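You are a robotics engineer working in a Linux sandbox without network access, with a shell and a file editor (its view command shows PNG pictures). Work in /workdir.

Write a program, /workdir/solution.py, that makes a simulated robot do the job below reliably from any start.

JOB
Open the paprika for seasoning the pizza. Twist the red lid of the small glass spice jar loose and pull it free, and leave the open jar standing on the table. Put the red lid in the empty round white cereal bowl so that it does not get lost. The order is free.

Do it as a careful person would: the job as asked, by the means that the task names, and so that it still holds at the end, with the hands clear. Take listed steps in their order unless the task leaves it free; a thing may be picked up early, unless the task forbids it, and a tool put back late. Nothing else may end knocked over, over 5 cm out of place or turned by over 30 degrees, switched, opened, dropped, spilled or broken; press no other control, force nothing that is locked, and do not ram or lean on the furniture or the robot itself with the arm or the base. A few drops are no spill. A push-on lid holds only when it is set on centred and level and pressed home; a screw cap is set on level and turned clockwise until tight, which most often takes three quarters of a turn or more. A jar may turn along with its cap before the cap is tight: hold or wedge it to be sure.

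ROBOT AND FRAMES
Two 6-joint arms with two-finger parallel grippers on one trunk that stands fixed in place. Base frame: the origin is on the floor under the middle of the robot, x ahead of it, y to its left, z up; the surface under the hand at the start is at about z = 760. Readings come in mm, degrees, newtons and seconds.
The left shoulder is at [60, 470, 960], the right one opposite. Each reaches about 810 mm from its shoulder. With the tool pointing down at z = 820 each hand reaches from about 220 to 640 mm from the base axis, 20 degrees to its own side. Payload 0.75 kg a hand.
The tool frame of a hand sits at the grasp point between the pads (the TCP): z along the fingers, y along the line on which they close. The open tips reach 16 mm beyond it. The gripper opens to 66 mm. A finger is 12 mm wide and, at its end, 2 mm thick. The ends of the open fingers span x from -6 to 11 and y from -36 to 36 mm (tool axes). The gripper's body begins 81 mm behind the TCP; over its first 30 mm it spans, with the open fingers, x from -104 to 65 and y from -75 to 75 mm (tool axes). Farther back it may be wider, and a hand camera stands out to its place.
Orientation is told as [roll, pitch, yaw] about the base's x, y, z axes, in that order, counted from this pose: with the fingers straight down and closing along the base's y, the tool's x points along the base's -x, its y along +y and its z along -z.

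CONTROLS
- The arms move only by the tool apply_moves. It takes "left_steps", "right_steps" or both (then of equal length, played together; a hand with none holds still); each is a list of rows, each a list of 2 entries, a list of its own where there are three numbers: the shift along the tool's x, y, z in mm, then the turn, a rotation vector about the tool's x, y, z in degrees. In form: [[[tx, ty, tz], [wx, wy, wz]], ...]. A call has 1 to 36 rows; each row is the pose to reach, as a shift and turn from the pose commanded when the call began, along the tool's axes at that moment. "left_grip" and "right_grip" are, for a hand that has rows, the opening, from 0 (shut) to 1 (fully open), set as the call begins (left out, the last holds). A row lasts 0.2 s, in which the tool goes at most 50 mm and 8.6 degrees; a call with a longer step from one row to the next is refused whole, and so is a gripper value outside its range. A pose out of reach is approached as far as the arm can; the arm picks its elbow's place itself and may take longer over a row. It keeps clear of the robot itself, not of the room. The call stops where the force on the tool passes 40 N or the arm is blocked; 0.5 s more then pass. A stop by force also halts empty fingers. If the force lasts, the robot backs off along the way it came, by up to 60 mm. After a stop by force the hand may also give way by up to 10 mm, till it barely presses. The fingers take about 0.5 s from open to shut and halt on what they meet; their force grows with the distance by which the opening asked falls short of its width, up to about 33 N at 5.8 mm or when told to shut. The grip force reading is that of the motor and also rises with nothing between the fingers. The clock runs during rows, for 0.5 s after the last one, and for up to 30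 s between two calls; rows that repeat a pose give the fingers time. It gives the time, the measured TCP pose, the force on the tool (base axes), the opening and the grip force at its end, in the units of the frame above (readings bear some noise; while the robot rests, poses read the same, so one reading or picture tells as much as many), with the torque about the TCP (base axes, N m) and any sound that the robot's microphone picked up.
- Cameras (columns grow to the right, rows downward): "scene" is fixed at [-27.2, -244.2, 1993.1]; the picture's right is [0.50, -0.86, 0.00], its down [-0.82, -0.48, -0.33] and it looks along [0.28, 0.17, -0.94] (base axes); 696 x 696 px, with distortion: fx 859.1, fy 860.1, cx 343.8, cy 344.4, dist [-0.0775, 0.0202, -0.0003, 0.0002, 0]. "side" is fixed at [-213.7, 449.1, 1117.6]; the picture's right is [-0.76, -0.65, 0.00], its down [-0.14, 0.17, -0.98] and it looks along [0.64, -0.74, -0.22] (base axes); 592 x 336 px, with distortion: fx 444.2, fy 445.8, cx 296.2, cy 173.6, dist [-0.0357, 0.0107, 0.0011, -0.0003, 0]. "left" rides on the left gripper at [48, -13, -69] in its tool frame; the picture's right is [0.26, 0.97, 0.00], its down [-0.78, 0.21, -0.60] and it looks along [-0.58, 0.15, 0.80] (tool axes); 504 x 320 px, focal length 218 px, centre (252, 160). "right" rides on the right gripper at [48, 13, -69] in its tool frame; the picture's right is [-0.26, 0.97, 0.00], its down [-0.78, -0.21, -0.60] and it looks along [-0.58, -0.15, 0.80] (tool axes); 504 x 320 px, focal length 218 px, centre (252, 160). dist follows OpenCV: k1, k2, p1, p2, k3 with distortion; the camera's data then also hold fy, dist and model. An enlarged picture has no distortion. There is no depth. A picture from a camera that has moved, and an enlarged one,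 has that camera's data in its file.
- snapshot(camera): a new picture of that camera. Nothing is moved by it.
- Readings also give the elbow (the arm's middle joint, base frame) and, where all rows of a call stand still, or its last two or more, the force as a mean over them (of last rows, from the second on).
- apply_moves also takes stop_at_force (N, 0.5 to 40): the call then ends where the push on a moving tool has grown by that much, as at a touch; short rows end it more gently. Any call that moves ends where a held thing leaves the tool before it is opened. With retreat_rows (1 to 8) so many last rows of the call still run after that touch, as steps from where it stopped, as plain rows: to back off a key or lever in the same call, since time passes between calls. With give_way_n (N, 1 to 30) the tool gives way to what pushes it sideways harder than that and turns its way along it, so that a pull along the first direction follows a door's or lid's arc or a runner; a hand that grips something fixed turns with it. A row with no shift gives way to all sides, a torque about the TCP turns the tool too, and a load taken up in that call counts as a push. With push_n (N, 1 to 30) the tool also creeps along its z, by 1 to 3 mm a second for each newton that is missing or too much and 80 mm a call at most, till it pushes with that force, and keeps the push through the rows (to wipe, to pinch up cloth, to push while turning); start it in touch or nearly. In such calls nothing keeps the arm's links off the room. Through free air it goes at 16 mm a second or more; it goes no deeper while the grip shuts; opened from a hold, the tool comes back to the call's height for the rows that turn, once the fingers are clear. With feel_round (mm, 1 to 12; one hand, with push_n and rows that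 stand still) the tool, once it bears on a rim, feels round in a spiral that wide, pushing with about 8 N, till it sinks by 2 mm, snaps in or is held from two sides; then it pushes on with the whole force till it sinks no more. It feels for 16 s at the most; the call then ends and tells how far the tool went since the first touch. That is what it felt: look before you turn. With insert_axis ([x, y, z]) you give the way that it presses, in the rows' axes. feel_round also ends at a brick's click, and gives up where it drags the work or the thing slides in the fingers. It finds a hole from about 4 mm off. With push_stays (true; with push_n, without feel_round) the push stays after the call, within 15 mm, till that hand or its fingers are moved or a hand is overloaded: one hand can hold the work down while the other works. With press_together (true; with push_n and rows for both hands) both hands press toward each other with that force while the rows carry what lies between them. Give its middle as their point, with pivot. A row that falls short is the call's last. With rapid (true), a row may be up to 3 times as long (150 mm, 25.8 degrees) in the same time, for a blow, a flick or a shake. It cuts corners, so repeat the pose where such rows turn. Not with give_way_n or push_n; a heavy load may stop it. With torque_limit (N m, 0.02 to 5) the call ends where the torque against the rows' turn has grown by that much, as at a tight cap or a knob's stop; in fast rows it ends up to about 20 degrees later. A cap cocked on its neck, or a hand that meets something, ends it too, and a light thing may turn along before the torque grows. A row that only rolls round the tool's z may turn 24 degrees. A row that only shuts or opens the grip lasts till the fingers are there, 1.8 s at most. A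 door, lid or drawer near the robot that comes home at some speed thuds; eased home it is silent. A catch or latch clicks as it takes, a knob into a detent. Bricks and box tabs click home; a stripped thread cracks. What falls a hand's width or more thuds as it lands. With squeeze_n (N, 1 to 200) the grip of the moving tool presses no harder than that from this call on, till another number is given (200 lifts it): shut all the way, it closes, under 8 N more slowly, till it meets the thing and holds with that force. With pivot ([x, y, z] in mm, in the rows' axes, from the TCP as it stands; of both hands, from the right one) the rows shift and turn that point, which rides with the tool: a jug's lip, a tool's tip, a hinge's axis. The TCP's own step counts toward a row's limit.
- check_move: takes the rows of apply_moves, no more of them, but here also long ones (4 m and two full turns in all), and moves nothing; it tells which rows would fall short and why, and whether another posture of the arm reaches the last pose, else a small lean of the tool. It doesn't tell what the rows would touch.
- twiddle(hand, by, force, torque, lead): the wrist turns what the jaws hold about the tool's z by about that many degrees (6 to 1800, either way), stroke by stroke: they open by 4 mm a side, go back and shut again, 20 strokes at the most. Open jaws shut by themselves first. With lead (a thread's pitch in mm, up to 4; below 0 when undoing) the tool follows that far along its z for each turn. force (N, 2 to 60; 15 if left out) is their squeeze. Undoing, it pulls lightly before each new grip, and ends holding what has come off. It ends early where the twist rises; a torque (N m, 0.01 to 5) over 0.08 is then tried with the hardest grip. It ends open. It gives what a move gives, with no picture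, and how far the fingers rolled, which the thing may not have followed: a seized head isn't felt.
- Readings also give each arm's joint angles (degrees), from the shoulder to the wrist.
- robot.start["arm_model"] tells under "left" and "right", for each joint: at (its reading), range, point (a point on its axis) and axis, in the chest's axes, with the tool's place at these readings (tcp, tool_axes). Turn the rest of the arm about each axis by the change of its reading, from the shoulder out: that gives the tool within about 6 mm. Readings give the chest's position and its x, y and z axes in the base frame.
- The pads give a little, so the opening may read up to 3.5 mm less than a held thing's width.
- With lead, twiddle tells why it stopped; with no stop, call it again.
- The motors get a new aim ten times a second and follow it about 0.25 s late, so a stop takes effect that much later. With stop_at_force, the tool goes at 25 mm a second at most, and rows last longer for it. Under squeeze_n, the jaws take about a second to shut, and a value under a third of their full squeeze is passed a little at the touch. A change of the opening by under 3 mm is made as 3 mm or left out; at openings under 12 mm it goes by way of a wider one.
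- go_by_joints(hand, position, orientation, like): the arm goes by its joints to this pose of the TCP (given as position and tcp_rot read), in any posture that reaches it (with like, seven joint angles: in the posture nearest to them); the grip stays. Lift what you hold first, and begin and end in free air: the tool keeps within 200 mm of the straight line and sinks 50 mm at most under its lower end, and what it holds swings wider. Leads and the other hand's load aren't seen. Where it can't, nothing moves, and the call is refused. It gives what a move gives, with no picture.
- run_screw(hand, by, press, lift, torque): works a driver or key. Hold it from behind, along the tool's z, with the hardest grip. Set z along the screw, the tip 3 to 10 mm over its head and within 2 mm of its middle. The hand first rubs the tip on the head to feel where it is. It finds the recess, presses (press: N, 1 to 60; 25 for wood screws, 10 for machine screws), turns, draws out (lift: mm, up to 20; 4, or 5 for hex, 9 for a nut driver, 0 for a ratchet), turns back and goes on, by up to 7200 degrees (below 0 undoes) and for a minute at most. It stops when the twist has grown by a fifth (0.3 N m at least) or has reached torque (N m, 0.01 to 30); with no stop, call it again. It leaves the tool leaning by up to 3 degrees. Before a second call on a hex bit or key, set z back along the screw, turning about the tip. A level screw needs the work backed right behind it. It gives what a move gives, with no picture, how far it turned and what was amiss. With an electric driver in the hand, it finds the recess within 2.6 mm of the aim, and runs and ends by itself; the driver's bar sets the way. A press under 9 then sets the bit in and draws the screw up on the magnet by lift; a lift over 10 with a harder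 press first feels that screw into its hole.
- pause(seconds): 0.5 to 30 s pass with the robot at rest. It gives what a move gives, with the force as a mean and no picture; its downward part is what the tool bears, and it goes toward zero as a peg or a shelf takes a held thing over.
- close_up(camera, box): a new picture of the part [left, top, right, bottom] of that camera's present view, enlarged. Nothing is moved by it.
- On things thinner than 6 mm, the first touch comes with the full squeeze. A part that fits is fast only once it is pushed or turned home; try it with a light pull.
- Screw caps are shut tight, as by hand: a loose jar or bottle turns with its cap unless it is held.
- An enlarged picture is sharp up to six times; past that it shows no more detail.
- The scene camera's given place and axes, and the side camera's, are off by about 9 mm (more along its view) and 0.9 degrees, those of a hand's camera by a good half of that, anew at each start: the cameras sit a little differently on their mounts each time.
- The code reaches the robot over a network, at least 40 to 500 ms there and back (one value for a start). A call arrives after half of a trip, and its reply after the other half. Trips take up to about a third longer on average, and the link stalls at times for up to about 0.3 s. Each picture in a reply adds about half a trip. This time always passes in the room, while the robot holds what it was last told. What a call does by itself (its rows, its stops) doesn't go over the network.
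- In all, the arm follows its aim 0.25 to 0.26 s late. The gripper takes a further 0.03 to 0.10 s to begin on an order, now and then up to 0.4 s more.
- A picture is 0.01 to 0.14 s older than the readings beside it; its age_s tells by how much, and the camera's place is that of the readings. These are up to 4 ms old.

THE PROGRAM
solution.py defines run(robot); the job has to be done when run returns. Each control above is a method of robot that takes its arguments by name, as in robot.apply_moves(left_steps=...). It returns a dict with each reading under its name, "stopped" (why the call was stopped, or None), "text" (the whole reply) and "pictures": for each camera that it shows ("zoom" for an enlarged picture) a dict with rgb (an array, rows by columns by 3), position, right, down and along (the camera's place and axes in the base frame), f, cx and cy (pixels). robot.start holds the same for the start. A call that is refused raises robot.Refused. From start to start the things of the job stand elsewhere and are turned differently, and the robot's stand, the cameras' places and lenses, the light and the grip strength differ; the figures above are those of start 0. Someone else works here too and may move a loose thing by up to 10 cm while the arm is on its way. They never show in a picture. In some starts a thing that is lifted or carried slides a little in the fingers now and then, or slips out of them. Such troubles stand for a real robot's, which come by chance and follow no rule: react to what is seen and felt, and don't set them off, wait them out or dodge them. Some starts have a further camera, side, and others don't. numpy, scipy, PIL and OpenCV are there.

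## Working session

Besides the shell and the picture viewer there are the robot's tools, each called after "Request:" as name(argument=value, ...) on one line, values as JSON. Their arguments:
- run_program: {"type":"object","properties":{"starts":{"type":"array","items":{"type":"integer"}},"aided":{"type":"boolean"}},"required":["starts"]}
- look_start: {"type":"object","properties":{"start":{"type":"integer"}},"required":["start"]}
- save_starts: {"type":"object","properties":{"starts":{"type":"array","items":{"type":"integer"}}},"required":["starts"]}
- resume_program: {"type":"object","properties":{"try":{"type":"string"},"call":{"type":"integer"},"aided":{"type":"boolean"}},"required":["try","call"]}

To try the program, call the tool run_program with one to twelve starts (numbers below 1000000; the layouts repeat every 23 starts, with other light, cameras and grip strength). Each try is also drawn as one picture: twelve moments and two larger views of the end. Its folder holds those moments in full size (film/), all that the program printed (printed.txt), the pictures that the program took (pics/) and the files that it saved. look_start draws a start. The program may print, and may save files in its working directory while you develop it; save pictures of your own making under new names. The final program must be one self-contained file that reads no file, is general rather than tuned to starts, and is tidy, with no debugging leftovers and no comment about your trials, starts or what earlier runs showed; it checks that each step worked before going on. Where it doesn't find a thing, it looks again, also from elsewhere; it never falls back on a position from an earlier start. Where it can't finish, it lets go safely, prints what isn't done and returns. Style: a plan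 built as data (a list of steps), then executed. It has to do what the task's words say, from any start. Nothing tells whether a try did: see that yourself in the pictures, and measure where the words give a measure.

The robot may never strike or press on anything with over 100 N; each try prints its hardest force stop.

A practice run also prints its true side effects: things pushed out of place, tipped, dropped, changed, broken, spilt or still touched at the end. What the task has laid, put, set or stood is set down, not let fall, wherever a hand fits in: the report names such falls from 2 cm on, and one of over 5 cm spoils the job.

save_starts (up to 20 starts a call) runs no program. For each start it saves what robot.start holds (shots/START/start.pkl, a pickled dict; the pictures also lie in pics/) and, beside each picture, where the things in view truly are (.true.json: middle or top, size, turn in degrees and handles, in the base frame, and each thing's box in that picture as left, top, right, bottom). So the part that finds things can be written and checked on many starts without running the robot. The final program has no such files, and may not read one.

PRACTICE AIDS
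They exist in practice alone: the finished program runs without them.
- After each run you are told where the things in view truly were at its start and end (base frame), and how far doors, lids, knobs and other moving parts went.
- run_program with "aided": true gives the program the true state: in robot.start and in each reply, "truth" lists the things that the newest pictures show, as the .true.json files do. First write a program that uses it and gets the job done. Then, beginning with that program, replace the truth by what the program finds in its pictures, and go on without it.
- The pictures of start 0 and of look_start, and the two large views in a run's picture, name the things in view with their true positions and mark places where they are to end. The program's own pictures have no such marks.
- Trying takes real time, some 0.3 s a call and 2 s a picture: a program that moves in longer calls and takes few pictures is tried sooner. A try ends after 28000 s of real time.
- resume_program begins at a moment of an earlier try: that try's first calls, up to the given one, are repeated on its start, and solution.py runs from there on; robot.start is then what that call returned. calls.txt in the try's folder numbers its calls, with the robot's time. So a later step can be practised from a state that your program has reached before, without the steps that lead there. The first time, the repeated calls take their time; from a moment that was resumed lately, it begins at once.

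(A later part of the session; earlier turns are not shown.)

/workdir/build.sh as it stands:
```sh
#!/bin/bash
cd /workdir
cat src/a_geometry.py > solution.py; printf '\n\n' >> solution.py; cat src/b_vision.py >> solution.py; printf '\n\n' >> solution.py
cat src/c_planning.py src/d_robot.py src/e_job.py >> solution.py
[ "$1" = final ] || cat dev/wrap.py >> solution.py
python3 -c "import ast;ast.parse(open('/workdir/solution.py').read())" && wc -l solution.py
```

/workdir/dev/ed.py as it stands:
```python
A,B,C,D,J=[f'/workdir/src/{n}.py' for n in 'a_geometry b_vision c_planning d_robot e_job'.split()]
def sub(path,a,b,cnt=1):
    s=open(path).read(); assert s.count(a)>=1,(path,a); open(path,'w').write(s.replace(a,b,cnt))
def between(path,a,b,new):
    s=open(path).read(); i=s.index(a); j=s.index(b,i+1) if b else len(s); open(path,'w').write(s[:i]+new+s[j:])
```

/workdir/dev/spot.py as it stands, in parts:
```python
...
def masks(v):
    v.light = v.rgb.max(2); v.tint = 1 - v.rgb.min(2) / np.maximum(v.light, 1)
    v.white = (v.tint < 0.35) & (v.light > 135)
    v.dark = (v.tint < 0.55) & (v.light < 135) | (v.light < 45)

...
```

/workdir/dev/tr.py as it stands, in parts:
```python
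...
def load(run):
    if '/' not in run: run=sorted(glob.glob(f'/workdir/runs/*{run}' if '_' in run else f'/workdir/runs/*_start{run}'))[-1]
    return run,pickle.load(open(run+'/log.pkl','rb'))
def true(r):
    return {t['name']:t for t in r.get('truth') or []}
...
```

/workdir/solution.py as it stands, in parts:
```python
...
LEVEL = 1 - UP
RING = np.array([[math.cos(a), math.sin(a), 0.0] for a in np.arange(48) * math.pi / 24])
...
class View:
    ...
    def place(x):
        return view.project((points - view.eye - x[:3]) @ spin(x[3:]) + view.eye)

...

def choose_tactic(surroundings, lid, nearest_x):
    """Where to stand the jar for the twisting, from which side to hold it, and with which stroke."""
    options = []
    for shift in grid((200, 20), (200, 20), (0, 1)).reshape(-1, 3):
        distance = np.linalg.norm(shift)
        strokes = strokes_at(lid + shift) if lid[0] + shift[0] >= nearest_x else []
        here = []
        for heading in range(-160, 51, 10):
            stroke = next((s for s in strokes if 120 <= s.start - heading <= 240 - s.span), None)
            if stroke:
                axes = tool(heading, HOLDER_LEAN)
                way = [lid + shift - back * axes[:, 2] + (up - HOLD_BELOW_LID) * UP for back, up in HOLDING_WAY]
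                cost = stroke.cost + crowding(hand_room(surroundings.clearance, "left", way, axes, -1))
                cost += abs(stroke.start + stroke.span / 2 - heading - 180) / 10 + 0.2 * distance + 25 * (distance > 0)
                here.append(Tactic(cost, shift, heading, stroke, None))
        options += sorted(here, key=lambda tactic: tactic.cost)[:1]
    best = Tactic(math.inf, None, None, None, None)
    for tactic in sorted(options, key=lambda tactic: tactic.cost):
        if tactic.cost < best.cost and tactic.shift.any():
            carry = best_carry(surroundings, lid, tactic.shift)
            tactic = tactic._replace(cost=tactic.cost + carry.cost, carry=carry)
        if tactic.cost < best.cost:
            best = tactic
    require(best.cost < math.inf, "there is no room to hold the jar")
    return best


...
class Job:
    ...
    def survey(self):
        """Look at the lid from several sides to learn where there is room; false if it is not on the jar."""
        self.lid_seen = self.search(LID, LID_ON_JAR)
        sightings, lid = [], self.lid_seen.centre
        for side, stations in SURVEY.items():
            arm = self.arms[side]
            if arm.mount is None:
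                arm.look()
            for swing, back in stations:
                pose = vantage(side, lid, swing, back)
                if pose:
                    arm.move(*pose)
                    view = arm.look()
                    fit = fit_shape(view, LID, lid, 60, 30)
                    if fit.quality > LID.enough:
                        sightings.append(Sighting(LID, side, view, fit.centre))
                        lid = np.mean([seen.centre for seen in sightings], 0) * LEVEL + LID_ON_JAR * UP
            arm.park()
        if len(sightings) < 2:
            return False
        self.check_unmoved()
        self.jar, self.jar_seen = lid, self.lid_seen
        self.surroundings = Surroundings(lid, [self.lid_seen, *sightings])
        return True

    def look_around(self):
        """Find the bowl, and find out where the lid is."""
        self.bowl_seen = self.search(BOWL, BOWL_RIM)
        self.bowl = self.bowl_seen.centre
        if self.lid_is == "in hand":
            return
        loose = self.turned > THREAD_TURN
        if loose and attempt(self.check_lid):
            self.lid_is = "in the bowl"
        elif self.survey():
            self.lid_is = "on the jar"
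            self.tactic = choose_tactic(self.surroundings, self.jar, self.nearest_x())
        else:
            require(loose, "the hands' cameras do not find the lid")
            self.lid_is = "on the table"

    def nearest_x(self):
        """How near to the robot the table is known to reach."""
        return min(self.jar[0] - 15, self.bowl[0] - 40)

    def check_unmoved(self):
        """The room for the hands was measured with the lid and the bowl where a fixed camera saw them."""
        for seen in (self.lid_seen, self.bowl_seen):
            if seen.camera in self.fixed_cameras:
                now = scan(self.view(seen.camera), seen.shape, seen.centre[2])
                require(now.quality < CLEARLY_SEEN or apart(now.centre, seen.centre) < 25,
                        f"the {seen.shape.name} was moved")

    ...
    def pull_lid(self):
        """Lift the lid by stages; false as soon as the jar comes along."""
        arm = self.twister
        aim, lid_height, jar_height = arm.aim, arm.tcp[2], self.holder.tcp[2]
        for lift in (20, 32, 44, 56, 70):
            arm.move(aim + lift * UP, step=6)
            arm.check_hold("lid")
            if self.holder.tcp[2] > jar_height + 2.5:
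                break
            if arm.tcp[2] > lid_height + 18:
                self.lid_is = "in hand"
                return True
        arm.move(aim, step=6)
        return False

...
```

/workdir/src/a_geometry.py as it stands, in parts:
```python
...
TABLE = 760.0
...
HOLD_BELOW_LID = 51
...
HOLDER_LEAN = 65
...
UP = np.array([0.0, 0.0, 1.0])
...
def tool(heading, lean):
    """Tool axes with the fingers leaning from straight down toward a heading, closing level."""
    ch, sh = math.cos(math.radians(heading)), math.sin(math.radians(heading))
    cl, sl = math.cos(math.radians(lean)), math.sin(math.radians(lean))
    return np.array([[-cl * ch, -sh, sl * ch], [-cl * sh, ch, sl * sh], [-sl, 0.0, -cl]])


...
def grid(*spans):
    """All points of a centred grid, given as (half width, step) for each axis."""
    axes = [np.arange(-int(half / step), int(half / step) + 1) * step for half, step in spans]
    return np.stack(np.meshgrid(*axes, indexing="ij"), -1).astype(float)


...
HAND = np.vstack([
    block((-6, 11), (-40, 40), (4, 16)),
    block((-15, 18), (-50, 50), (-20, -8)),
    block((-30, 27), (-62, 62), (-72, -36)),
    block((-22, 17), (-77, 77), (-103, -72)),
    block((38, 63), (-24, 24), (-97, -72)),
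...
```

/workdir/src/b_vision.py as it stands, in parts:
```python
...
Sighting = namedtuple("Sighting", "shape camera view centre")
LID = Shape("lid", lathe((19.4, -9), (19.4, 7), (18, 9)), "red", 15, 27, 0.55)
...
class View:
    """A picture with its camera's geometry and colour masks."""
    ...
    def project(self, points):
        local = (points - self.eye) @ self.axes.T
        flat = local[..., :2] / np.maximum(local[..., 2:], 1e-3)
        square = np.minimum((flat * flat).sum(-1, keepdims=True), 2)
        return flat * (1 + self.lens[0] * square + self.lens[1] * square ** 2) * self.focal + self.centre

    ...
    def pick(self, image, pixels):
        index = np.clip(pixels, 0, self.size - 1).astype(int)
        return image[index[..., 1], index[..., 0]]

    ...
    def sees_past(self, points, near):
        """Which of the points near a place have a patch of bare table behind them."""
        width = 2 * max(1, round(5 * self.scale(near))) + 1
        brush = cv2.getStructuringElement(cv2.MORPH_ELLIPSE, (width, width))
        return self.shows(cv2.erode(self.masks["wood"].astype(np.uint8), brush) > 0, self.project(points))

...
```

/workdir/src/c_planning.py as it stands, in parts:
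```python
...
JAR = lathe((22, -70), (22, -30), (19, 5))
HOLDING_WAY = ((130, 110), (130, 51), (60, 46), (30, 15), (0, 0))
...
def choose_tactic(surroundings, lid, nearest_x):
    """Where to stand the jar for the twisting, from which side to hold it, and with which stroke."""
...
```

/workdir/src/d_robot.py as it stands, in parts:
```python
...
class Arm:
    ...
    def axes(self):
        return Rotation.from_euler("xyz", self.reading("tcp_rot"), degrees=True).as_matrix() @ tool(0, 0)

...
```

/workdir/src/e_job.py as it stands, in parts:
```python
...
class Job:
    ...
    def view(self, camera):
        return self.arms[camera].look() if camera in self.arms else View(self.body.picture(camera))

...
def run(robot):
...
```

```bash
cd /workdir && python3 - <<'E'
exec(open('/workdir/dev/ed.py').read())
between(B,"class Surroundings:","    def clearance",'''def table_edge(view, lid):
    """The x of the table's near edge: the first sharp change of colour across the way from the lid to the robot."""
    area = grid((150, 3), (200, 6), (0, 1))[:, :, 0] + [lid[0] - 180, 0, TABLE]
    colour = np.log(view.pick(view.rgb, view.project(area)) + 10)
    change = np.percentile(np.linalg.norm(colour[4:] - colour[:-4], axis=-1), 40, axis=1)
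    return area[2:-2, 0, 0][change > 0.3].max(initial=-math.inf)


class Surroundings:
    """The room around the lid: whatever no view sees bare table behind is taken to be solid."""

    STEP = 7

    def __init__(self, lid, edge, sightings):
        """Each view is aligned on the lid; specks that lie wholly beside it belong to the jar."""
        voxels = grid((280, self.STEP), (280, self.STEP), (77, self.STEP)) + [*lid[:2], TABLE + 87]
        solid = voxels[..., 0] > edge
        for seen in sightings:
            solid &= ~seen.view.sees_past(voxels + seen.centre - lid, seen.centre)
        distance = np.linalg.norm((voxels - lid)[..., :2], axis=-1)
        solid &= (distance > 42) & (voxels[..., 2] < TABLE + 92)
        blobs = label(solid)[0]
        solid &= np.isin(blobs, blobs[distance > 72])
        solid = np.maximum.accumulate(solid[..., ::-1], axis=2)[..., ::-1]
        self.corner = voxels[0, 0, 0]
        self.room = (distance_transform_edt(~solid) - distance_transform_edt(solid)) * self.STEP
        self.nearest_x = min(edge + 55, lid[0]) if edge > -math.inf else lid[0]

''')
E
./build.sh; python3 -c "
import json,glob
for t in json.load(open('/workdir/shots/0/pics/000_scene.true.json'))['things']: print(t) if 'mozz' not in t['name'] else 0"
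cat > dev/variants.py <<'E'
exec(open('/workdir/dev/edge.py').read().split("if __na"+"me__")[0])
import json
from multiprocessing import Pool
def things(s):
    th={}
    for f in glob.glob(f'/workdir/shots/{s%23}/pics/*.true.json')+glob.glob(f'/workdir/shots/{s%23+23}/pics/*.true.json'):
        for t in json.load(open(f))['things']: th[t['name']]=np.array(t['centre'],float)
    return th
def sight(run):
    L=pickle.load(open(run+'/log.pkl','rb')); fs=sorted(f for f in glob.glob(run+'/pics/*.png') if not f.split('/')[-1].startswith('000')); j=0; S=[]
    for n,k,r,who,notes in L:
        if n!='snapshot': continue
        f=fs[j]; j+=1; mk=lambda:View(dict(r['pictures'][k['camera']],rgb=np.array(Image.open(f).convert('RGB'))))
        for s in notes.get('spot',[]):
            if s[0]=='bowl' and 'search' in who: bowl=s[1]
            if s[0]=='lid' and s[2]>0.88 and 'survey.search' in who: S=[Sighting(LID,k['camera'],mk(),s[1])]
        for t in notes.get('fit_shape',[]):
            if who.endswith('survey.look') and t[4]>.55: v=mk(); v.eye,v.axes=t[5],t[6]; S.append(Sighting(LID,k['camera'],v,t[3]))
        if 'choose_tactic' in notes: return S,notes['choose_tactic'][0][2],bowl
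def truth(t,T):
    jar=T['lid']+t.shift; axes=tool(t.heading,HOLDER_LEAN); sh=T['salt shaker']
    P=np.vstack([HAND@axes.T+jar-back*axes[:,2]+(up-HOLD_BELOW_LID)*UP for back,up in HOLDING_WAY])
    def cl(P,c,r,h): 
        d=np.stack([np.linalg.norm((P-c)[:,:2],axis=1)-r,P[:,2]-TABLE-h],1); return (np.linalg.norm(np.maximum(d,0),axis=1)+np.minimum(d.max(1),0)).min()
    if t.carry: P=np.vstack([P]+[np.vstack([HAND@t.carry.axes.T-30*UP,JAR])+T['lid']+k*t.shift for k in np.linspace(0,1,10)])
    return f"c{t.cost:3.0f} sh{cl(P,sh,18,88):3.0f} b{cl(P,T['small bowl'],75,68):3.0f} e{jar[0]-sh[0]+190:3.0f}"
def one(run):
    s=int(run.split('start')[-1]); S,lid,bowl=sight(run); T=things(s); out=[]
    edge=table_edge(S[0].view,S[0].centre)+lid[0]-S[0].centre[0]
    for var in VARS:
        if var=='glare':
            v=S[0].view; red,green,blue=v.rgb.transpose(2,0,1); light=v.rgb.max(2); tint=1-v.rgb.min(2)/np.maximum(light,1); hue=(green-blue)/np.maximum(red-v.rgb.min(2),1)
            v.masks['wood']=(red==light)&(red>45)&(tint>0.35)&(hue>0.2)&(hue<0.55)
        W=Surroundings(lid,-math.inf if var=='old' else edge,S)
        try: out.append(truth(choose_tactic(W,lid,min(lid[0]-15,bowl[0]-40) if var=='old' else W.nearest_x),T))
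        except Trouble: out.append('inf')
    return s%23,s,out
VARS=['old','edge','glare']
if __name__=='__main__':
    runs=sorted(sum((glob.glob(f'/workdir/runs/{p}*') for p in ['014','017','019','020']),[]))
    for l,s,out in sorted(Pool(2).map(one,runs)): print(f'{l:2} {s:3}',' | '.join(out))
E
time python3 dev/variants.py
```

```text
968 solution.py
{'name': 'spice jar', 'centre': [364.0, 38.0, 810.0], 'size': [43.0, 43.0, 100.0], 'yaw': -125.0, 'tilt': 0, 'foot_top_z': [760.0, 860.0], 'box': [295, 273, 325, 307]}
{'name': 'lid', 'centre': [364.0, 38.0, 854.0], 'size': [39.0, 39.0, 18.0], 'yaw': -125.0, 'tilt': 0, 'foot_top_z': [845.0, 863.0], 'box': [295, 257, 322, 286]}
{'name': 'small bowl', 'centre': [334.0, -140.0, 794.0], 'size': [150.0, 148.0, 68.0], 'yaw': 64.0, 'tilt': 0, 'foot_top_z': [760.0, 828.0], 'box': [352, 304, 454, 404]}
{'name': 'salt shaker', 'centre': [420.0, 270.0, 804.0], 'size': [42.0, 42.0, 88.0], 'yaw': -90.0, 'tilt': 0, 'foot_top_z': [760.0, 848.0]}
{'name': 'square bowl', 'centre': [634.0, 15.0, 804.0], 'size': [216.0, 216.0, 88.0], 'yaw': -90.0, 'tilt': 0, 'foot_top_z': [760.0, 848.0], 'box': [336, 76, 487, 209]}
 0  46 c  2 sh 73 b 73 e134 | c  2 sh 73 b 73 e134 | c  2 sh 73 b 73 e134
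 0 115 c  2 sh 73 b 73 e134 | c  2 sh 73 b 73 e134 | c  2 sh 73 b 73 e134
 1  47 c 10 sh 37 b274 e108 | c 10 sh 37 b274 e108 | c 10 sh 37 b274 e108
 1 116 c 10 sh 37 b274 e108 | c  3 sh 37 b274 e108 | c  3 sh 37 b274 e108
 2  48 c 39 sh 31 b 93 e105 | c 39 sh 37 b118 e 85 | c 39 sh 37 b118 e 85
 2 117 c 39 sh 31 b 93 e105 | c 39 sh 37 b118 e 85 | c 39 sh 37 b118 e 85
 3  95 c233 sh  6 b 22 e169 | c233 sh  6 b 22 e169 | c216 sh  7 b 11 e169
 3 118 c184 sh 12 b  9 e149 | c154 sh  4 b 58 e109 | c144 sh  4 b 29 e129
 4  50 c 59 sh 87 b 42 e165 | c 53 sh 84 b 66 e145 | c 53 sh 84 b 66 e145
 4 119 c 56 sh 69 b 82 e165 | c 54 sh 83 b 62 e145 | c 54 sh 83 b 62 e145
 5  51 c  0 sh 51 b 59 e 95 | c  0 sh 51 b 59 e 95 | c  0 sh 51 b 59 e 95
 5 120 c  0 sh 51 b 59 e 95 | c  0 sh 51 b 59 e 95 | c  0 sh 51 b 59 e 95
 6  98 c266 sh 17 b  7 e240 | c266 sh 17 b  7 e240 | c265 sh  5 b  1 e180
 6 121 c237 sh  9 b 30 e100 | c143 sh 18 b 28 e 60 | c143 sh 18 b 28 e 60
 6 144 c154 sh 19 b 24 e 80 | c142 sh 19 b 24 e 80 | c124 sh 18 b 25 e 60
 7  99 c 58 sh 45 b 38 e151 | c 58 sh 45 b 38 e151 | c 52 sh 80 b 41 e 91
 7 122 c106 sh 45 b 30 e191 | c106 sh 45 b 30 e191 | c106 sh 45 b 30 e191
 8  54 c 34 sh 45 b 35 e 99 | c 34 sh 45 b 35 e 99 | c 34 sh 45 b 35 e 99
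 8 100 c 34 sh 45 b 35 e 99 | c 34 sh 45 b 35 e 99 | c 34 sh 45 b 35 e 99
 8 123 c 55 sh 54 b 35 e 39 | c 57 sh 45 b 35 e 99 | c 57 sh 45 b 35 e 99
 9  55 c  2 sh 60 b 58 e 94 | c  2 sh 60 b 58 e 94 | c  2 sh 60 b 58 e 94
 9 124 c  0 sh 40 b 58 e 94 | c  0 sh 40 b 58 e 94 | c  0 sh 40 b 58 e 94
10  56 c 52 sh 27 b 67 e121 | c 49 sh 32 b 47 e 81 | c 49 sh 32 b 47 e 81
10 125 c 49 sh 32 b 47 e 81 | c 49 sh 32 b 47 e 81 | c 49 sh 32 b 47 e 81
11 103 c 40 sh 51 b 33 e208 | c 40 sh 51 b 33 e208 | c 40 sh 51 b 33 e208
11 126 c 38 sh 36 b 42 e188 | c 38 sh 36 b 42 e188 | c 38 sh 36 b 42 e188
12  58 c 57 sh 55 b 87 e152 | c 45 sh 65 b106 e 72 | c 45 sh 32 b 67 e112
12 127 c 54 sh 36 b 34 e172 | c 45 sh 40 b 43 e132 | c 45 sh 40 b 43 e132
13  59 c 40 sh 43 b 65 e 88 | c 40 sh 43 b 65 e 88 | c 40 sh 43 b 65 e 88
13 128 c 57 sh 56 b 32 e 88 | c 49 sh 63 b 43 e 68 | c 49 sh 63 b 43 e 68
14  60 c 48 sh 56 b138 e 92 | c 45 sh 81 b152 e 72 | c 45 sh 81 b152 e 72
14 129 c 49 sh 56 b138 e 92 | c 45 sh 81 b152 e 72 | c 45 sh 81 b152 e 72
15  61 c136 sh 25 b105 e102 | c 93 sh 24 b110 e 62 | c 76 sh 26 b 90 e 82
15 130 c 89 sh 24 b 66 e102 | c 76 sh 26 b 90 e 82 | c 74 sh 22 b 47 e 82
16 108 c 60 sh 50 b 60 e 97 | c 60 sh 50 b 60 e 97 | c 60 sh 50 b 60 e 97
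16 131 c 61 sh 53 b 47 e117 | c 61 sh 53 b 47 e117 | c 61 sh 53 b 47 e117
17 109 c249 sh 41 b 12 e188 | c249 sh 41 b 12 e188 | c249 sh 41 b 12 e188
17 132 c 97 sh 70 b  9 e208 | c 97 sh 70 b  9 e208 | c 97 sh 70 b  9 e208
18 110 c 28 sh 34 b235 e 91 | c 28 sh 34 b235 e 91 | c 28 sh 34 b235 e 91
18 133 c 28 sh 34 b235 e 91 | c 28 sh 34 b235 e 91 | c 28 sh 34 b235 e 91
19 111 c 41 sh 49 b 58 e 85 | c 39 sh 45 b 84 e 65 | c 39 sh 45 b 84 e 65
19 134 c 39 sh 45 b 84 e 65 | c 39 sh 45 b 84 e 65 | c 39 sh 45 b 84 e 65
20 112 c 22 sh 55 b170 e 83 | c 22 sh 55 b170 e 83 | c 22 sh 55 b170 e 83
20 135 c 20 sh 28 b158 e 83 | c 20 sh 28 b158 e 83 | c 20 sh 28 b158 e 83
21 113 c 28 sh 47 b 92 e 87 | c 28 sh 47 b 92 e 87 | c 28 sh 47 b 92 e 87
21 136 c 22 sh 67 b102 e 87 | c 22 sh 67 b102 e 87 | c 22 sh 67 b102 e 87
22 114 c267 sh -0 b 26 e 97 | c267 sh -0 b 26 e 97 | c254 sh  3 b 21 e117
22 137 c181 sh  3 b 12 e 77 | c181 sh  3 b 12 e 77 | c177 sh  3 b 12 e 77
real	1m9.694s
user	1m59.605s
sys	0m3.708s
```

```bash
cd /workdir && python3 - <<'E'
exec(open('/workdir/dev/ed.py').read())
sub(C,"def choose_tactic(surroundings, lid, nearest_x):","def choose_tactic(surroundings, lid):")
sub(C,">= nearest_x else",">= surroundings.nearest_x else")
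sub(J,'''        self.surroundings = Surroundings(lid, [self.lid_seen, *sightings])
''','''        edge = table_edge(self.view("scene"), self.lid_seen.centre) + lid[0] - self.lid_seen.centre[0]
        self.surroundings = Surroundings(lid, edge, [self.lid_seen, *sightings])
''')
sub(J,"choose_tactic(self.surroundings, self.jar, self.nearest_x())","choose_tactic(self.surroundings, self.jar)")
between(J,"    def nearest_x(self)","    def check_unmoved","")
sub(J,'''        arm = self.twister
        places = [place for place in self.jar * LEVEL + 120 * RING[::2] + TABLE * UP if place[0] > self.nearest_x()]
''','''        arm, ring = self.twister, self.jar * LEVEL + 120 * RING[::2] + TABLE * UP
        places = ring[ring[:, 0] > self.surroundings.nearest_x]
''')
sub(B,'''        self.nearest_x = min(edge + 55, lid[0]) if edge > -math.inf else lid[0]
''','''        self.nearest_x = min(edge + 55, lid[0]) if math.isfinite(edge) else lid[0]
''')
sub(B,'''"""The x of the table's near edge: the first sharp change of colour across the way from the lid to the robot."""''','''"""The x of the table's near edge: the first sharp change of colour from the lid toward the robot, if any."""''')
E
./build.sh; awk 'length>120' solution.py | cut -c1-80
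```

```text
965 solution.py
    if r.get("pictures"): r["pictures"] = {k: {a: b for a, b in p.items() if a !
        if f.f_code.co_name not in ("do", "run", "_run", "attempt", "move", "pic
_tap("fit_shape", lambda a, o: (a[1].name, np.array(a[2]), a[3:5], np.array(o.ce
_tap("choose_tactic", lambda a, o: (a[0].corner, a[0].room.astype(np.float16), a
```

Request:
run_program(starts=[141,164,167,190,160,183,155,178,153,146,151,157])

```text
start 141: the program ran to its end; ended at 235 s after 160 calls; force stops 0; side effects: none; picture: runs/021_start141/film.png
truly, at the start (base frame, mm): spice jar middle [499.0, 116.0, 810.0], turned 46.0 degrees; lid middle [499.0, 116.0, 854.0], turned 46.0 degrees; small bowl middle [408.0, -110.0, 794.0], turned -127.0 degrees; salt shaker middle [420.0, 170.0, 804.0], turned -90.0 degrees; mozzarella piece middle [582.0, -95.0, 794.0], turned -80.0 degrees; mozzarella piece middle [584.0, -119.0, 795.0], turned -87.0 degrees; mozzarella crumb middle [576.0, -70.0, 772.0], turned -82.0 degrees; mozzarella piece middle [614.0, -142.0, 805.0], turned -89.0 degrees; mozzarella piece middle [597.0, -135.0, 784.0], turned -98.0 degrees; mozzarella piece middle [603.0, -92.0, 791.0], turned -92.0 degrees; mozzarella piece middle [597.0, -111.0, 778.0], turned -88.0 degrees; mozzarella piece middle [599.0, -65.0, 790.0], turned -100.0 degrees; mozzarella piece middle [621.0, -113.0, 801.0], turned -56.0 degrees; mozzarella piece middle [613.0, -85.0, 778.0], turned -104.0 degrees; mozzarella piece middle [625.0, -139.0, 785.0], turned -95.0 degrees; square bowl middle [634.0, -85.0, 804.0], turned -90.0 degrees
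truly, at the end (base frame, mm): spice jar middle [363.0, 31.0, 810.0], turned 47.0 degrees; lid middle [408.0, -110.0, 777.0], turned -92.0 degrees; small bowl middle [409.0, -111.0, 794.0], turned -127.0 degrees; salt shaker middle [420.0, 170.0, 804.0], turned -90.0 degrees; pastry brush middle [520.0, 480.0, 766.0], turned -85.0 degrees; wooden spoon middle [600.0, 450.0, 768.0], turned -94.0 degrees; mozzarella piece middle [584.0, -119.0, 795.0], turned -87.0 degrees; mozzarella piece middle [614.0, -142.0, 805.0], turned -89.0 degrees; mozzarella piece middle [597.0, -135.0, 784.0], turned -98.0 degrees
Done: the open jar stands on the table and its lid lies in the bowl.

start 164: the program ran to its end; ended at 358 s after 254 calls; force stops 0; side effects: spice jar tipped; spice jar was pushed out of place; picture: runs/021_start164/film.png
truly, at the start (base frame, mm): spice jar middle [499.0, 116.0, 810.0], turned 46.0 degrees; lid middle [499.0, 116.0, 854.0], turned 46.0 degrees; small bowl middle [408.0, -110.0, 794.0], turned -127.0 degrees; salt shaker middle [420.0, 170.0, 804.0], turned -90.0 degrees; mozzarella piece middle [582.0, -95.0, 794.0], turned -80.0 degrees; mozzarella piece middle [584.0, -119.0, 795.0], turned -87.0 degrees; mozzarella crumb middle [576.0, -70.0, 772.0], turned -82.0 degrees; mozzarella piece middle [599.0, -65.0, 790.0], turned -100.0 degrees; mozzarella piece middle [603.0, -92.0, 791.0], turned -92.0 degrees; mozzarella piece middle [614.0, -142.0, 805.0], turned -89.0 degrees; mozzarella piece middle [597.0, -135.0, 784.0], turned -98.0 degrees; mozzarella piece middle [597.0, -111.0, 778.0], turned -88.0 degrees; mozzarella piece middle [621.0, -113.0, 801.0], turned -56.0 degrees; mozzarella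 piece middle [613.0, -85.0, 778.0], turned -104.0 degrees; square bowl middle [634.0, -85.0, 804.0], turned -90.0 degrees; mozzarella piece middle [628.0, -113.0, 786.0], turned -84.0 degrees
truly, at the end (base frame, mm): spice jar middle [382.0, 35.0, 782.0], turned 91.0 degrees; lid middle [338.0, 34.0, 782.0], turned 91.0 degrees; small bowl middle [408.0, -110.0, 794.0], turned -127.0 degrees; salt shaker middle [420.0, 170.0, 804.0], turned -90.0 degrees; pastry brush middle [520.0, 480.0, 766.0], turned -85.0 degrees; wooden spoon middle [600.0, 450.0, 768.0], turned -94.0 degrees; mozzarella piece middle [584.0, -119.0, 795.0], turned -87.0 degrees
truly, parts that move: oven power switch turns from 0 (shut) to 90 (open) degrees: 0 at the start, 0 to 0 on the way, 0 at the end
Trouble: the jar is not seen where it was set down.
Trouble: the lid is nowhere to be seen.
Trouble: the lid is nowhere to be seen.
Trouble: the lid is nowhere to be seen.
Trouble: the lid is nowhere to be seen.
Trouble: the lid is nowhere to be seen.
Not done: stand the jar where both hands can work on it; hold the jar; twist the lid loose and pull it free; carry the lid over to the bowl; let go of the jar; lay the lid in the bowl; check that the lid lies in the bowl; check that the open jar stands.

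start 167: the program ran to its end; ended at 259 s after 167 calls; force stops 0; side effects: none; picture: runs/021_start167/film.png
truly, at the start (base frame, mm): spice jar middle [490.0, 134.0, 810.0], turned 88.0 degrees; lid middle [490.0, 134.0, 854.0], turned 88.0 degrees; small bowl middle [350.0, -36.0, 794.0], turned 20.0 degrees; salt shaker middle [420.0, 220.0, 804.0], turned -90.0 degrees; mozzarella piece middle [584.0, -69.0, 795.0], turned -87.0 degrees; mozzarella piece middle [582.0, -44.0, 794.0], turned -80.0 degrees; mozzarella piece middle [614.0, -92.0, 805.0], turned -89.0 degrees; mozzarella piece middle [597.0, -85.0, 784.0], turned -98.0 degrees; mozzarella piece middle [621.0, -63.0, 801.0], turned -56.0 degrees; mozzarella piece middle [603.0, -42.0, 791.0], turned -92.0 degrees; mozzarella piece middle [597.0, -61.0, 778.0], turned -88.0 degrees; mozzarella piece middle [599.0, -14.0, 790.0], turned -100.0 degrees; mozzarella piece middle [638.0, -98.0, 798.0], turned -91.0 degrees; mozzarella piece middle [625.0, -89.0, 785.0], turned -95.0 degrees; mozzarella piece middle [613.0, -35.0, 778.0], turned -104.0 degrees; mozzarella piece middle [628.0, -63.0, 786.0], turned -84.0 degrees
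truly, at the end (base frame, mm): spice jar middle [335.0, 114.0, 810.0], turned 92.0 degrees; lid middle [444.0, -22.0, 777.0], turned -2.0 degrees; small bowl middle [443.0, -19.0, 794.0], turned 19.0 degrees; salt shaker middle [420.0, 220.0, 804.0], turned -90.0 degrees; pastry brush middle [520.0, 530.0, 766.0], turned -85.0 degrees; wooden spoon middle [600.0, 500.0, 768.0], turned -94.0 degrees
Done: the open jar stands on the table and its lid lies in the bowl.

start 190: the program ran to its end; ended at 238 s after 161 calls; force stops 0; side effects: none; picture: runs/021_start190/film.png
truly, at the start (base frame, mm): spice jar middle [490.0, 134.0, 810.0], turned 88.0 degrees; lid middle [490.0, 134.0, 854.0], turned 88.0 degrees; small bowl middle [350.0, -36.0, 794.0], turned 20.0 degrees; salt shaker middle [420.0, 220.0, 804.0], turned -90.0 degrees; mozzarella piece middle [584.0, -69.0, 795.0], turned -87.0 degrees; mozzarella piece middle [582.0, -44.0, 794.0], turned -80.0 degrees; mozzarella piece middle [614.0, -92.0, 805.0], turned -89.0 degrees; mozzarella piece middle [597.0, -85.0, 784.0], turned -98.0 degrees; mozzarella crumb middle [577.0, -20.0, 772.0], turned -82.0 degrees; mozzarella piece middle [603.0, -42.0, 791.0], turned -92.0 degrees; mozzarella piece middle [597.0, -61.0, 778.0], turned -88.0 degrees; mozzarella piece middle [621.0, -63.0, 801.0], turned -56.0 degrees; mozzarella piece middle [599.0, -14.0, 790.0], turned -100.0 degrees; mozzarella piece middle [625.0, -89.0, 785.0], turned -95.0 degrees; mozzarella piece middle [638.0, -98.0, 798.0], turned -91.0 degrees; mozzarella piece middle [613.0, -35.0, 778.0], turned -104.0 degrees
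truly, at the end (base frame, mm): spice jar middle [316.0, 85.0, 810.0], turned 90.0 degrees; lid middle [353.0, -33.0, 777.0], turned -27.0 degrees; small bowl middle [350.0, -36.0, 794.0], turned 20.0 degrees; salt shaker middle [420.0, 220.0, 804.0], turned -90.0 degrees; pastry brush middle [520.0, 530.0, 766.0], turned -85.0 degrees; wooden spoon middle [600.0, 500.0, 768.0], turned -94.0 degrees
Done: the open jar stands on the table and its lid lies in the bowl.

start 160: the program ran to its end; ended at 273 s after 195 calls; force stops 0; side effects: none; picture: runs/021_start160/film.png
truly, at the start (base frame, mm): spice jar middle [487.0, 172.0, 810.0], turned -149.0 degrees; lid middle [487.0, 172.0, 854.0], turned -149.0 degrees; small bowl middle [353.0, -31.0, 794.0], turned -132.0 degrees; mozzarella piece middle [584.0, -69.0, 795.0], turned -87.0 degrees; mozzarella piece middle [582.0, -44.0, 794.0], turned -80.0 degrees; mozzarella crumb middle [577.0, -20.0, 772.0], turned -82.0 degrees; mozzarella piece middle [614.0, -92.0, 805.0], turned -89.0 degrees; salt shaker middle [420.0, 220.0, 804.0], turned -90.0 degrees; mozzarella piece middle [597.0, -85.0, 784.0], turned -98.0 degrees; mozzarella piece middle [603.0, -42.0, 791.0], turned -92.0 degrees; mozzarella piece middle [621.0, -63.0, 801.0], turned -56.0 degrees; mozzarella piece middle [597.0, -61.0, 778.0], turned -88.0 degrees; mozzarella piece middle [599.0, -14.0, 790.0], turned -100.0 degrees; mozzarella piece middle [613.0, -35.0, 778.0], turned -104.0 degrees; mozzarella piece middle [625.0, -89.0, 785.0], turned -95.0 degrees; square bowl middle [634.0, -35.0, 804.0], turned -90.0 degrees
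truly, at the end (base frame, mm): spice jar middle [463.0, 26.0, 810.0], turned -151.0 degrees; lid middle [328.0, -113.0, 777.0], turned 124.0 degrees; small bowl middle [327.0, -114.0, 794.0], turned -119.0 degrees; salt shaker middle [420.0, 220.0, 804.0], turned -90.0 degrees; pastry brush middle [520.0, 530.0, 766.0], turned -85.0 degrees; wooden spoon middle [600.0, 500.0, 768.0], turned -94.0 degrees
Trouble: the bowl is not seen where it was.
Done: the open jar stands on the table and its lid lies in the bowl.

start 183: the program ran to its end; ended at 242 s after 164 calls; force stops 0; side effects: none; picture: runs/021_start183/film.png
truly, at the start (base frame, mm): spice jar middle [487.0, 172.0, 810.0], turned -149.0 degrees; lid middle [487.0, 172.0, 854.0], turned -149.0 degrees; small bowl middle [353.0, -31.0, 794.0], turned -132.0 degrees; salt shaker middle [420.0, 220.0, 804.0], turned -90.0 degrees; mozzarella piece middle [584.0, -69.0, 795.0], turned -87.0 degrees; mozzarella piece middle [582.0, -44.0, 794.0], turned -80.0 degrees; mozzarella piece middle [614.0, -92.0, 805.0], turned -89.0 degrees; mozzarella piece middle [597.0, -85.0, 784.0], turned -98.0 degrees; mozzarella piece middle [603.0, -42.0, 791.0], turned -92.0 degrees; mozzarella piece middle [621.0, -63.0, 801.0], turned -56.0 degrees; mozzarella piece middle [599.0, -14.0, 790.0], turned -100.0 degrees; mozzarella piece middle [613.0, -35.0, 778.0], turned -104.0 degrees; mozzarella piece middle [625.0, -89.0, 785.0], turned -95.0 degrees; pastry brush middle [520.0, 530.0, 766.0], turned -85.0 degrees; mozzarella piece middle [638.0, -98.0, 798.0], turned -91.0 degrees; mozzarella piece middle [628.0, -63.0, 786.0], turned -84.0 degrees
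truly, at the end (base frame, mm): spice jar middle [281.0, 118.0, 810.0], turned -140.0 degrees; lid middle [352.0, -28.0, 777.0], turned 112.0 degrees; small bowl middle [349.0, -29.0, 794.0], turned -131.0 degrees; salt shaker middle [420.0, 220.0, 804.0], turned -90.0 degrees; pastry brush middle [520.0, 530.0, 766.0], turned -85.0 degrees; wooden spoon middle [600.0, 500.0, 768.0], turned -94.0 degrees
Done: the open jar stands on the table and its lid lies in the bowl.

start 155: the program ran to its end; ended at 221 s after 154 calls; force stops 0; side effects: none; picture: runs/021_start155/film.png
truly, at the start (base frame, mm): spice jar middle [488.0, -35.0, 810.0], turned 133.0 degrees; lid middle [488.0, -35.0, 854.0], turned 133.0 degrees; small bowl middle [352.0, -45.0, 794.0], turned 79.0 degrees; salt shaker middle [470.0, 270.0, 804.0], turned -90.0 degrees; mozzarella piece middle [634.0, -19.0, 795.0], turned -87.0 degrees; mozzarella piece middle [664.0, -42.0, 805.0], turned -89.0 degrees; mozzarella piece middle [632.0, 6.0, 794.0], turned -80.0 degrees; mozzarella piece middle [647.0, -35.0, 784.0], turned -98.0 degrees; mozzarella piece middle [647.0, -11.0, 778.0], turned -88.0 degrees; mozzarella piece middle [671.0, -13.0, 801.0], turned -56.0 degrees; mozzarella piece middle [688.0, -48.0, 798.0], turned -91.0 degrees; mozzarella piece middle [675.0, -39.0, 785.0], turned -95.0 degrees; mozzarella piece middle [653.0, 8.0, 791.0], turned -92.0 degrees; sauce bowl middle [732.0, -203.0, 796.0], turned -90.0 degrees; mozzarella piece middle [678.0, -13.0, 786.0], turned -84.0 degrees; mozzarella piece middle [649.0, 36.0, 790.0], turned -100.0 degrees
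truly, at the end (base frame, mm): spice jar middle [491.0, -15.0, 810.0], turned 130.0 degrees; lid middle [354.0, -42.0, 777.0], turned 30.0 degrees; small bowl middle [352.0, -46.0, 794.0], turned 78.0 degrees; salt shaker middle [470.0, 270.0, 804.0], turned -90.0 degrees
Done: the open jar stands on the table and its lid lies in the bowl.

start 178: the program ran to its end; ended at 198 s after 130 calls; force stops 0; side effects: none; picture: runs/021_start178/film.png
truly, at the start (base frame, mm): spice jar middle [488.0, -35.0, 810.0], turned 133.0 degrees; lid middle [488.0, -35.0, 854.0], turned 133.0 degrees; small bowl middle [352.0, -45.0, 794.0], turned 79.0 degrees; salt shaker middle [470.0, 270.0, 804.0], turned -90.0 degrees; mozzarella piece middle [632.0, 5.0, 794.0], turned -80.0 degrees; mozzarella crumb middle [627.0, 30.0, 772.0], turned -82.0 degrees; mozzarella piece middle [634.0, -19.0, 795.0], turned -87.0 degrees; mozzarella piece middle [649.0, 35.0, 790.0], turned -100.0 degrees; mozzarella piece middle [653.0, 8.0, 791.0], turned -92.0 degrees; mozzarella piece middle [647.0, -11.0, 778.0], turned -88.0 degrees; mozzarella piece middle [671.0, -13.0, 801.0], turned -56.0 degrees; mozzarella piece middle [647.0, -35.0, 784.0], turned -98.0 degrees; mozzarella piece middle [664.0, -42.0, 805.0], turned -89.0 degrees; mozzarella piece middle [663.0, 15.0, 778.0], turned -104.0 degrees; square bowl middle [684.0, 15.0, 804.0], turned -90.0 degrees; mozzarella crumb middle [677.0, 37.0, 769.0], turned -88.0 degrees
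truly, at the end (base frame, mm): spice jar middle [483.0, -42.0, 810.0], turned 137.0 degrees; lid middle [355.0, -42.0, 777.0], turned 37.0 degrees; small bowl middle [352.0, -45.0, 794.0], turned 79.0 degrees; salt shaker middle [470.0, 270.0, 804.0], turned -90.0 degrees; pastry brush middle [570.0, 580.0, 766.0], turned -85.0 degrees
Done: the open jar stands on the table and its lid lies in the bowl.

start 153: the program ran to its end; ended at 242 s after 160 calls; force stops 0; side effects: none; picture: runs/021_start153/film.png
truly, at the start (base frame, mm): spice jar middle [452.0, 153.0, 810.0], turned 42.0 degrees; lid middle [452.0, 153.0, 854.0], turned 42.0 degrees; small bowl middle [370.0, -105.0, 794.0], turned 139.0 degrees; salt shaker middle [420.0, 220.0, 804.0], turned -90.0 degrees; mozzarella piece middle [582.0, -45.0, 794.0], turned -80.0 degrees; mozzarella piece middle [584.0, -69.0, 795.0], turned -87.0 degrees; mozzarella crumb middle [577.0, -20.0, 772.0], turned -82.0 degrees; mozzarella piece middle [614.0, -92.0, 805.0], turned -89.0 degrees; mozzarella piece middle [603.0, -42.0, 791.0], turned -92.0 degrees; mozzarella piece middle [597.0, -85.0, 784.0], turned -98.0 degrees; mozzarella piece middle [599.0, -15.0, 790.0], turned -100.0 degrees; mozzarella piece middle [597.0, -61.0, 778.0], turned -88.0 degrees; mozzarella piece middle [621.0, -63.0, 801.0], turned -56.0 degrees; mozzarella piece middle [613.0, -35.0, 778.0], turned -104.0 degrees; square bowl middle [634.0, -35.0, 804.0], turned -90.0 degrees; mozzarella piece middle [628.0, -63.0, 786.0], turned -84.0 degrees
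truly, at the end (base frame, mm): spice jar middle [317.0, 91.0, 810.0], turned 49.0 degrees; lid middle [368.0, -105.0, 777.0], turned -77.0 degrees; small bowl middle [367.0, -104.0, 794.0], turned 141.0 degrees; salt shaker middle [420.0, 220.0, 804.0], turned -90.0 degrees; pastry brush middle [520.0, 530.0, 766.0], turned -85.0 degrees; wooden spoon middle [600.0, 500.0, 768.0], turned -94.0 degrees
Done: the open jar stands on the table and its lid lies in the bowl.

start 146: the program ran to its end; ended at 243 s after 150 calls; force stops 0; side effects: none; picture: runs/021_start146/film.png
truly, at the start (base frame, mm): spice jar middle [379.0, 111.0, 810.0], turned 71.0 degrees; lid middle [379.0, 111.0, 854.0], turned 71.0 degrees; small bowl middle [345.0, -29.0, 794.0], turned 112.0 degrees; salt shaker middle [470.0, 270.0, 804.0], turned -90.0 degrees; mozzarella piece middle [634.0, -19.0, 795.0], turned -87.0 degrees; mozzarella piece middle [632.0, 6.0, 794.0], turned -80.0 degrees; mozzarella piece middle [664.0, -42.0, 805.0], turned -89.0 degrees; mozzarella piece middle [647.0, -35.0, 784.0], turned -98.0 degrees; mozzarella crumb middle [627.0, 30.0, 772.0], turned -82.0 degrees; mozzarella piece middle [647.0, -11.0, 778.0], turned -88.0 degrees; mozzarella piece middle [653.0, 8.0, 791.0], turned -92.0 degrees; mozzarella piece middle [671.0, -13.0, 801.0], turned -56.0 degrees; mozzarella piece middle [649.0, 36.0, 790.0], turned -100.0 degrees; mozzarella piece middle [675.0, -39.0, 785.0], turned -95.0 degrees; mozzarella piece middle [688.0, -48.0, 798.0], turned -91.0 degrees; mozzarella piece middle [663.0, 15.0, 778.0], turned -104.0 degrees
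truly, at the end (base frame, mm): spice jar middle [382.0, 111.0, 810.0], turned 74.0 degrees; lid middle [347.0, -29.0, 777.0], turned -45.0 degrees; small bowl middle [345.0, -29.0, 794.0], turned 112.0 degrees; salt shaker middle [470.0, 270.0, 804.0], turned -90.0 degrees; pastry brush middle [570.0, 580.0, 766.0], turned -85.0 degrees
Done: the open jar stands on the table and its lid lies in the bowl.

start 151: the program ran to its end; ended at 220 s after 153 calls; force stops 0; side effects: none; picture: runs/021_start151/film.png
truly, at the start (base frame, mm): spice jar middle [418.0, 96.0, 810.0], turned 87.0 degrees; lid middle [418.0, 96.0, 854.0], turned 87.0 degrees; small bowl middle [440.0, -60.0, 794.0], turned -133.0 degrees; salt shaker middle [520.0, 270.0, 804.0], turned -90.0 degrees; mozzarella piece middle [684.0, -19.0, 795.0], turned -87.0 degrees; mozzarella piece middle [682.0, 6.0, 794.0], turned -80.0 degrees; mozzarella piece middle [697.0, -35.0, 784.0], turned -98.0 degrees; mozzarella piece middle [714.0, -42.0, 805.0], turned -89.0 degrees; mozzarella crumb middle [677.0, 30.0, 772.0], turned -82.0 degrees; mozzarella piece middle [697.0, -11.0, 778.0], turned -88.0 degrees; mozzarella piece middle [703.0, 8.0, 791.0], turned -92.0 degrees; mozzarella piece middle [721.0, -13.0, 801.0], turned -56.0 degrees
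truly, at the end (base frame, mm): spice jar middle [402.0, 71.0, 810.0], turned 89.0 degrees; lid middle [437.0, -62.0, 777.0], turned -6.0 degrees; small bowl middle [440.0, -62.0, 794.0], turned -133.0 degrees
Done: the open jar stands on the table and its lid lies in the bowl.

start 157: the program ran to its end; ended at 264 s after 155 calls; force stops 0; side effects: none; picture: runs/021_start157/film.png
truly, at the start (base frame, mm): spice jar middle [385.0, 113.0, 810.0], turned 137.0 degrees; lid middle [385.0, 113.0, 854.0], turned 137.0 degrees; small bowl middle [384.0, -129.0, 794.0], turned 179.0 degrees; salt shaker middle [470.0, 220.0, 804.0], turned -90.0 degrees; mozzarella piece middle [634.0, -69.0, 795.0], turned -87.0 degrees; mozzarella piece middle [632.0, -44.0, 794.0], turned -80.0 degrees; mozzarella crumb middle [627.0, -20.0, 772.0], turned -82.0 degrees; mozzarella piece middle [647.0, -85.0, 784.0], turned -98.0 degrees; mozzarella piece middle [664.0, -92.0, 805.0], turned -89.0 degrees; mozzarella piece middle [647.0, -61.0, 778.0], turned -88.0 degrees; mozzarella piece middle [653.0, -42.0, 791.0], turned -92.0 degrees; mozzarella piece middle [671.0, -63.0, 801.0], turned -56.0 degrees; mozzarella piece middle [649.0, -14.0, 790.0], turned -100.0 degrees; mozzarella piece middle [675.0, -89.0, 785.0], turned -95.0 degrees; mozzarella piece middle [663.0, -35.0, 778.0], turned -104.0 degrees; mozzarella piece middle [688.0, -98.0, 798.0], turned -91.0 degrees
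truly, at the end (base frame, mm): spice jar middle [353.0, 53.0, 810.0], turned 141.0 degrees; lid middle [384.0, -136.0, 777.0], turned 4.0 degrees; small bowl middle [387.0, -133.0, 794.0], turned 179.0 degrees; salt shaker middle [470.0, 220.0, 804.0], turned -90.0 degrees
Done: the open jar stands on the table and its lid lies in the bowl.
```

```bash
cd /workdir && python3 dev/sm.py 021; python3 dev/tr.py 021_start164 28 62 | cut -c1-140; ls runs/021_start164/film; python3 - <<'E'
import pickle,numpy as np
L=pickle.load(open('/workdir/runs/021_start164/log.pkl','rb'))
t=[t for l in L for t in l[4].get('choose_tactic',[])][0]
z=t[7][2][:,2]; print(t[2],t[3:7],t[7][:2],np.degrees(np.arctan2(z[1],z[0])),np.degrees(np.arccos(-z[2])))
for i in range(36,58):
    r=L[i][2]
    if 'left_tcp_rot' in r: print(i,round(r['time'],1),r['left_tcp_rot'],r['left_moment'],r['left_gripper_force'],r.get('sound'))
E
```

```text
021_start141 [c208 sh(-140,-80) h-90 st(38, 60, 60) left] strokes 5 tilt 0 F 27 b:lay_l0.56
021_start146 [c34 sh(0,0) h-70 st(45, 50, 40) ] strokes 7 tilt 0 F 28 b:lay_l0.62
021_start151 [c56 sh(-20,-20) h-90 st(38, 30, 60) left] strokes 5 tilt 0 F 24 b:lay_l0.60
021_start153 [c101 sh(-140,-60) h-80 st(38, 50, 60) left] strokes 5 tilt 0 F 23 b:lay_l0.65
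021_start155 [c217 sh(0,20) h-90 st(38, 30, 60) right] strokes 5 tilt 0 F 25 b:lay_l0.65
021_start157 [c39 sh(-40,-60) h-90 st(38, 60, 60) left] strokes 5 tilt 0 F 32 b:lay_l0.58
021_start160 [c277 sh(-20,-140) h-80 st(45, 40, 40) left] strokes 7 tilt 0 F 22 l:hold_0.52 b:lay_l0.00 b:check0.00
021_start164 [c146 sh(-140,-80) h-60 st(38, 60, 60) left] strokes 0 tilt 0 F 29 
021_start167 [c228 sh(-160,-20) h-80 st(45, 40, 60) left] strokes 5 tilt 0 F 27 b:lay_l0.29 b:check0.00
021_start178 [c97 sh(0,0) h-90 st(38, 30, 60) ] strokes 5 tilt 0 F 24 b:lay_l0.56
021_start183 [c221 sh(-200,-60) h-90 st(38, 50, 60) left] strokes 5 tilt 0 F 24 b:lay_l0.54
021_start190 [c1024 sh(-180,-40) h-130 st(38, 50, 60) left] strokes 5 tilt 0 F 27 l:look_0.00 b:lay_l0.54
/workdir/runs/021_start164 255
29 fetch_jar l (464,115,1012) e(-1,-1,3) F(-16,17,-8) g66.0
30 fetch_jar.close_in l (478,114,957) e(-0,-2,6) F(3,-3,6) g66.0
32 fetch_jar.close_in.sight.look  lid (504,117,849) q0.92
33 fetch_jar.close_in l (494,113,896) e(-1,-4,8) F(1,-3,6) g66.0
35 fetch_jar.close_in.sight.look  lid (502,115,852) q0.96
36 fetch_jar.take.reach l (500,114,852) e(1,-4,8) F(0,-2,5) g66.0
37 fetch_jar.take.reach l (502,116,822) e(1,-4,7) F(2,-3,4) g66.0
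38 fetch_jar.take.grip l (502,116,821) e(1,-4,7) F(-3,2,6) g41.2
39 fetch_jar.check_unmoved.view  spot lid (720,-228,854) q0.55
40 fetch_jar.check_unmoved.view  spot bowl (408,-96,828) q1.00
41 fetch_jar l (498,120,822) e(-3,0,-10) F(-9,7,-5) g41.1
42 fetch_jar l (496,121,826) e(-5,2,-24) F(-2,2,-9) g41.0
43 fetch_jar l (496,122,838) e(-6,2,-25) F(-1,0,-11) g41.0
44 fetch_jar l (484,113,843) e(-1,2,-17) F(19,-17,-4) g41.0
45 fetch_jar l (474,106,843) e(4,4,-10) F(17,-15,-1) g41.1
46 fetch_jar l (461,99,843) e(7,6,-2) F(17,-13,4) g41.1
47 fetch_jar l (452,91,844) e(13,7,6) F(16,-8,9) g41.1
48 fetch_jar l (438,81,844) e(15,6,14) F(14,-8,13) g41.1
49 fetch_jar l (427,71,844) e(19,5,23) F(12,-5,20) g41.2
50 fetch_jar l (412,61,842) e(20,3,29) F(5,3,23) g41.9
51 fetch_jar l (400,51,840) e(24,2,34) F(6,2,28) g42.0
52 fetch_jar l (368,38,811) e(7,-1,10) F(4,-3,7) g41.1
53 fetch_jar.release.grip l (365,37,808) e(4,-3,7) F(-2,2,3) g66.0
54 fetch_jar.park.withdraw l (360,44,830) e(-2,5,-21) F(-0,2,-9) g66.0
55 fetch_jar.park.withdraw l (346,41,946) e(-1,1,-19) F(1,0,-8) g66.0
56 fetch_jar.park.travel l (292,366,1009) e(2,-4,-1) F(10,-6,2) g66.0
57 fetch_jar.view  spot lid (343,34,854) q0.54
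58 let_go.release.grip r (289,-372,1011) e(-1,-2,1) F(1,1,-0) g66.0
59 let_go.release.grip l (291,367,1008) e(1,-3,-2) F(7,-4,-2) g66.0
60 look_around.search.find.view  spot bowl (408,-96,828) q1.00
61 look_around.survey.search.find.view  spot lid (330,33,854) q0.58
62 look_around.survey.search.find.view  spot lid (729,-333,854) q0.68
00_0s.png
01_37s.png
02_56s.png
03_86s.png
04_124s.png
05_161s.png
06_195s.png
07_237s.png
08_265s.png
09_304s.png
10_320s.png
11_358s.png
[503.10734347 115.1594549  854.        ] (np.float64(145.79617266827393), array([-140.,  -80.,    0.]), -60, (0.0, 38, 60, 60)) (np.float64(74.50257738807144), 'left') -1.62105849955001 14.0
36 52.4 [-0.6, -14.3, -1.6] [0.17, 0.27, 0.07] 0.0 None
37 54.1 [-0.5, -14.3, -1.6] [0.22, 0.28, 0.09] 0.0 None
38 56.0 [-0.5, -14.3, -1.6] [0.01, 0.08, 0.04] 33.2 None
41 58.2 [0.7, -12.9, -1.9] [-0.16, -0.23, -0.04] 33.2 None
42 59.5 [1.5, -12.0, -2.1] [-0.2, -0.28, -0.06] 32.2 None
43 60.9 [1.6, -11.9, -2.1] [-0.14, -0.3, -0.04] 32.0 None
44 62.2 [1.2, -12.3, -2.0] [0.16, 0.25, 0.05] 32.9 None
45 63.5 [0.9, -13.0, -1.8] [0.24, 0.21, 0.06] 32.8 None
46 64.8 [0.5, -13.9, -1.7] [0.34, 0.2, 0.07] 33.0 None
47 66.1 [0.1, -14.8, -1.6] [0.42, 0.15, 0.06] 32.6 None
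48 67.5 [-0.4, -15.5, -1.4] [0.53, 0.2, 0.05] 33.4 None
49 68.8 [-0.8, -16.2, -1.3] [0.73, 0.25, 0.12] 33.3 None
50 70.0 [-1.4, -16.6, -1.1] [0.74, -0.07, 0.15] 33.3 None
51 71.4 [-1.7, -17.2, -1.0] [0.84, -0.2, 0.19] 33.0 None
52 72.7 [-0.7, -14.6, -1.1] [0.29, -0.01, 0.13] 33.5 None
53 74.6 [-0.4, -14.4, -1.6] [-0.2, -0.15, -0.13] 0.1 None
54 76.3 [2.2, -12.9, -2.0] [-0.22, -0.19, -0.07] 0.0 None
55 78.2 [2.1, -13.0, -2.0] [-0.22, -0.18, -0.05] 0.0 None
56 81.7 [-0.4, -10.0, -45.1] [0.03, -0.38, 0.04] 0.0 None
```

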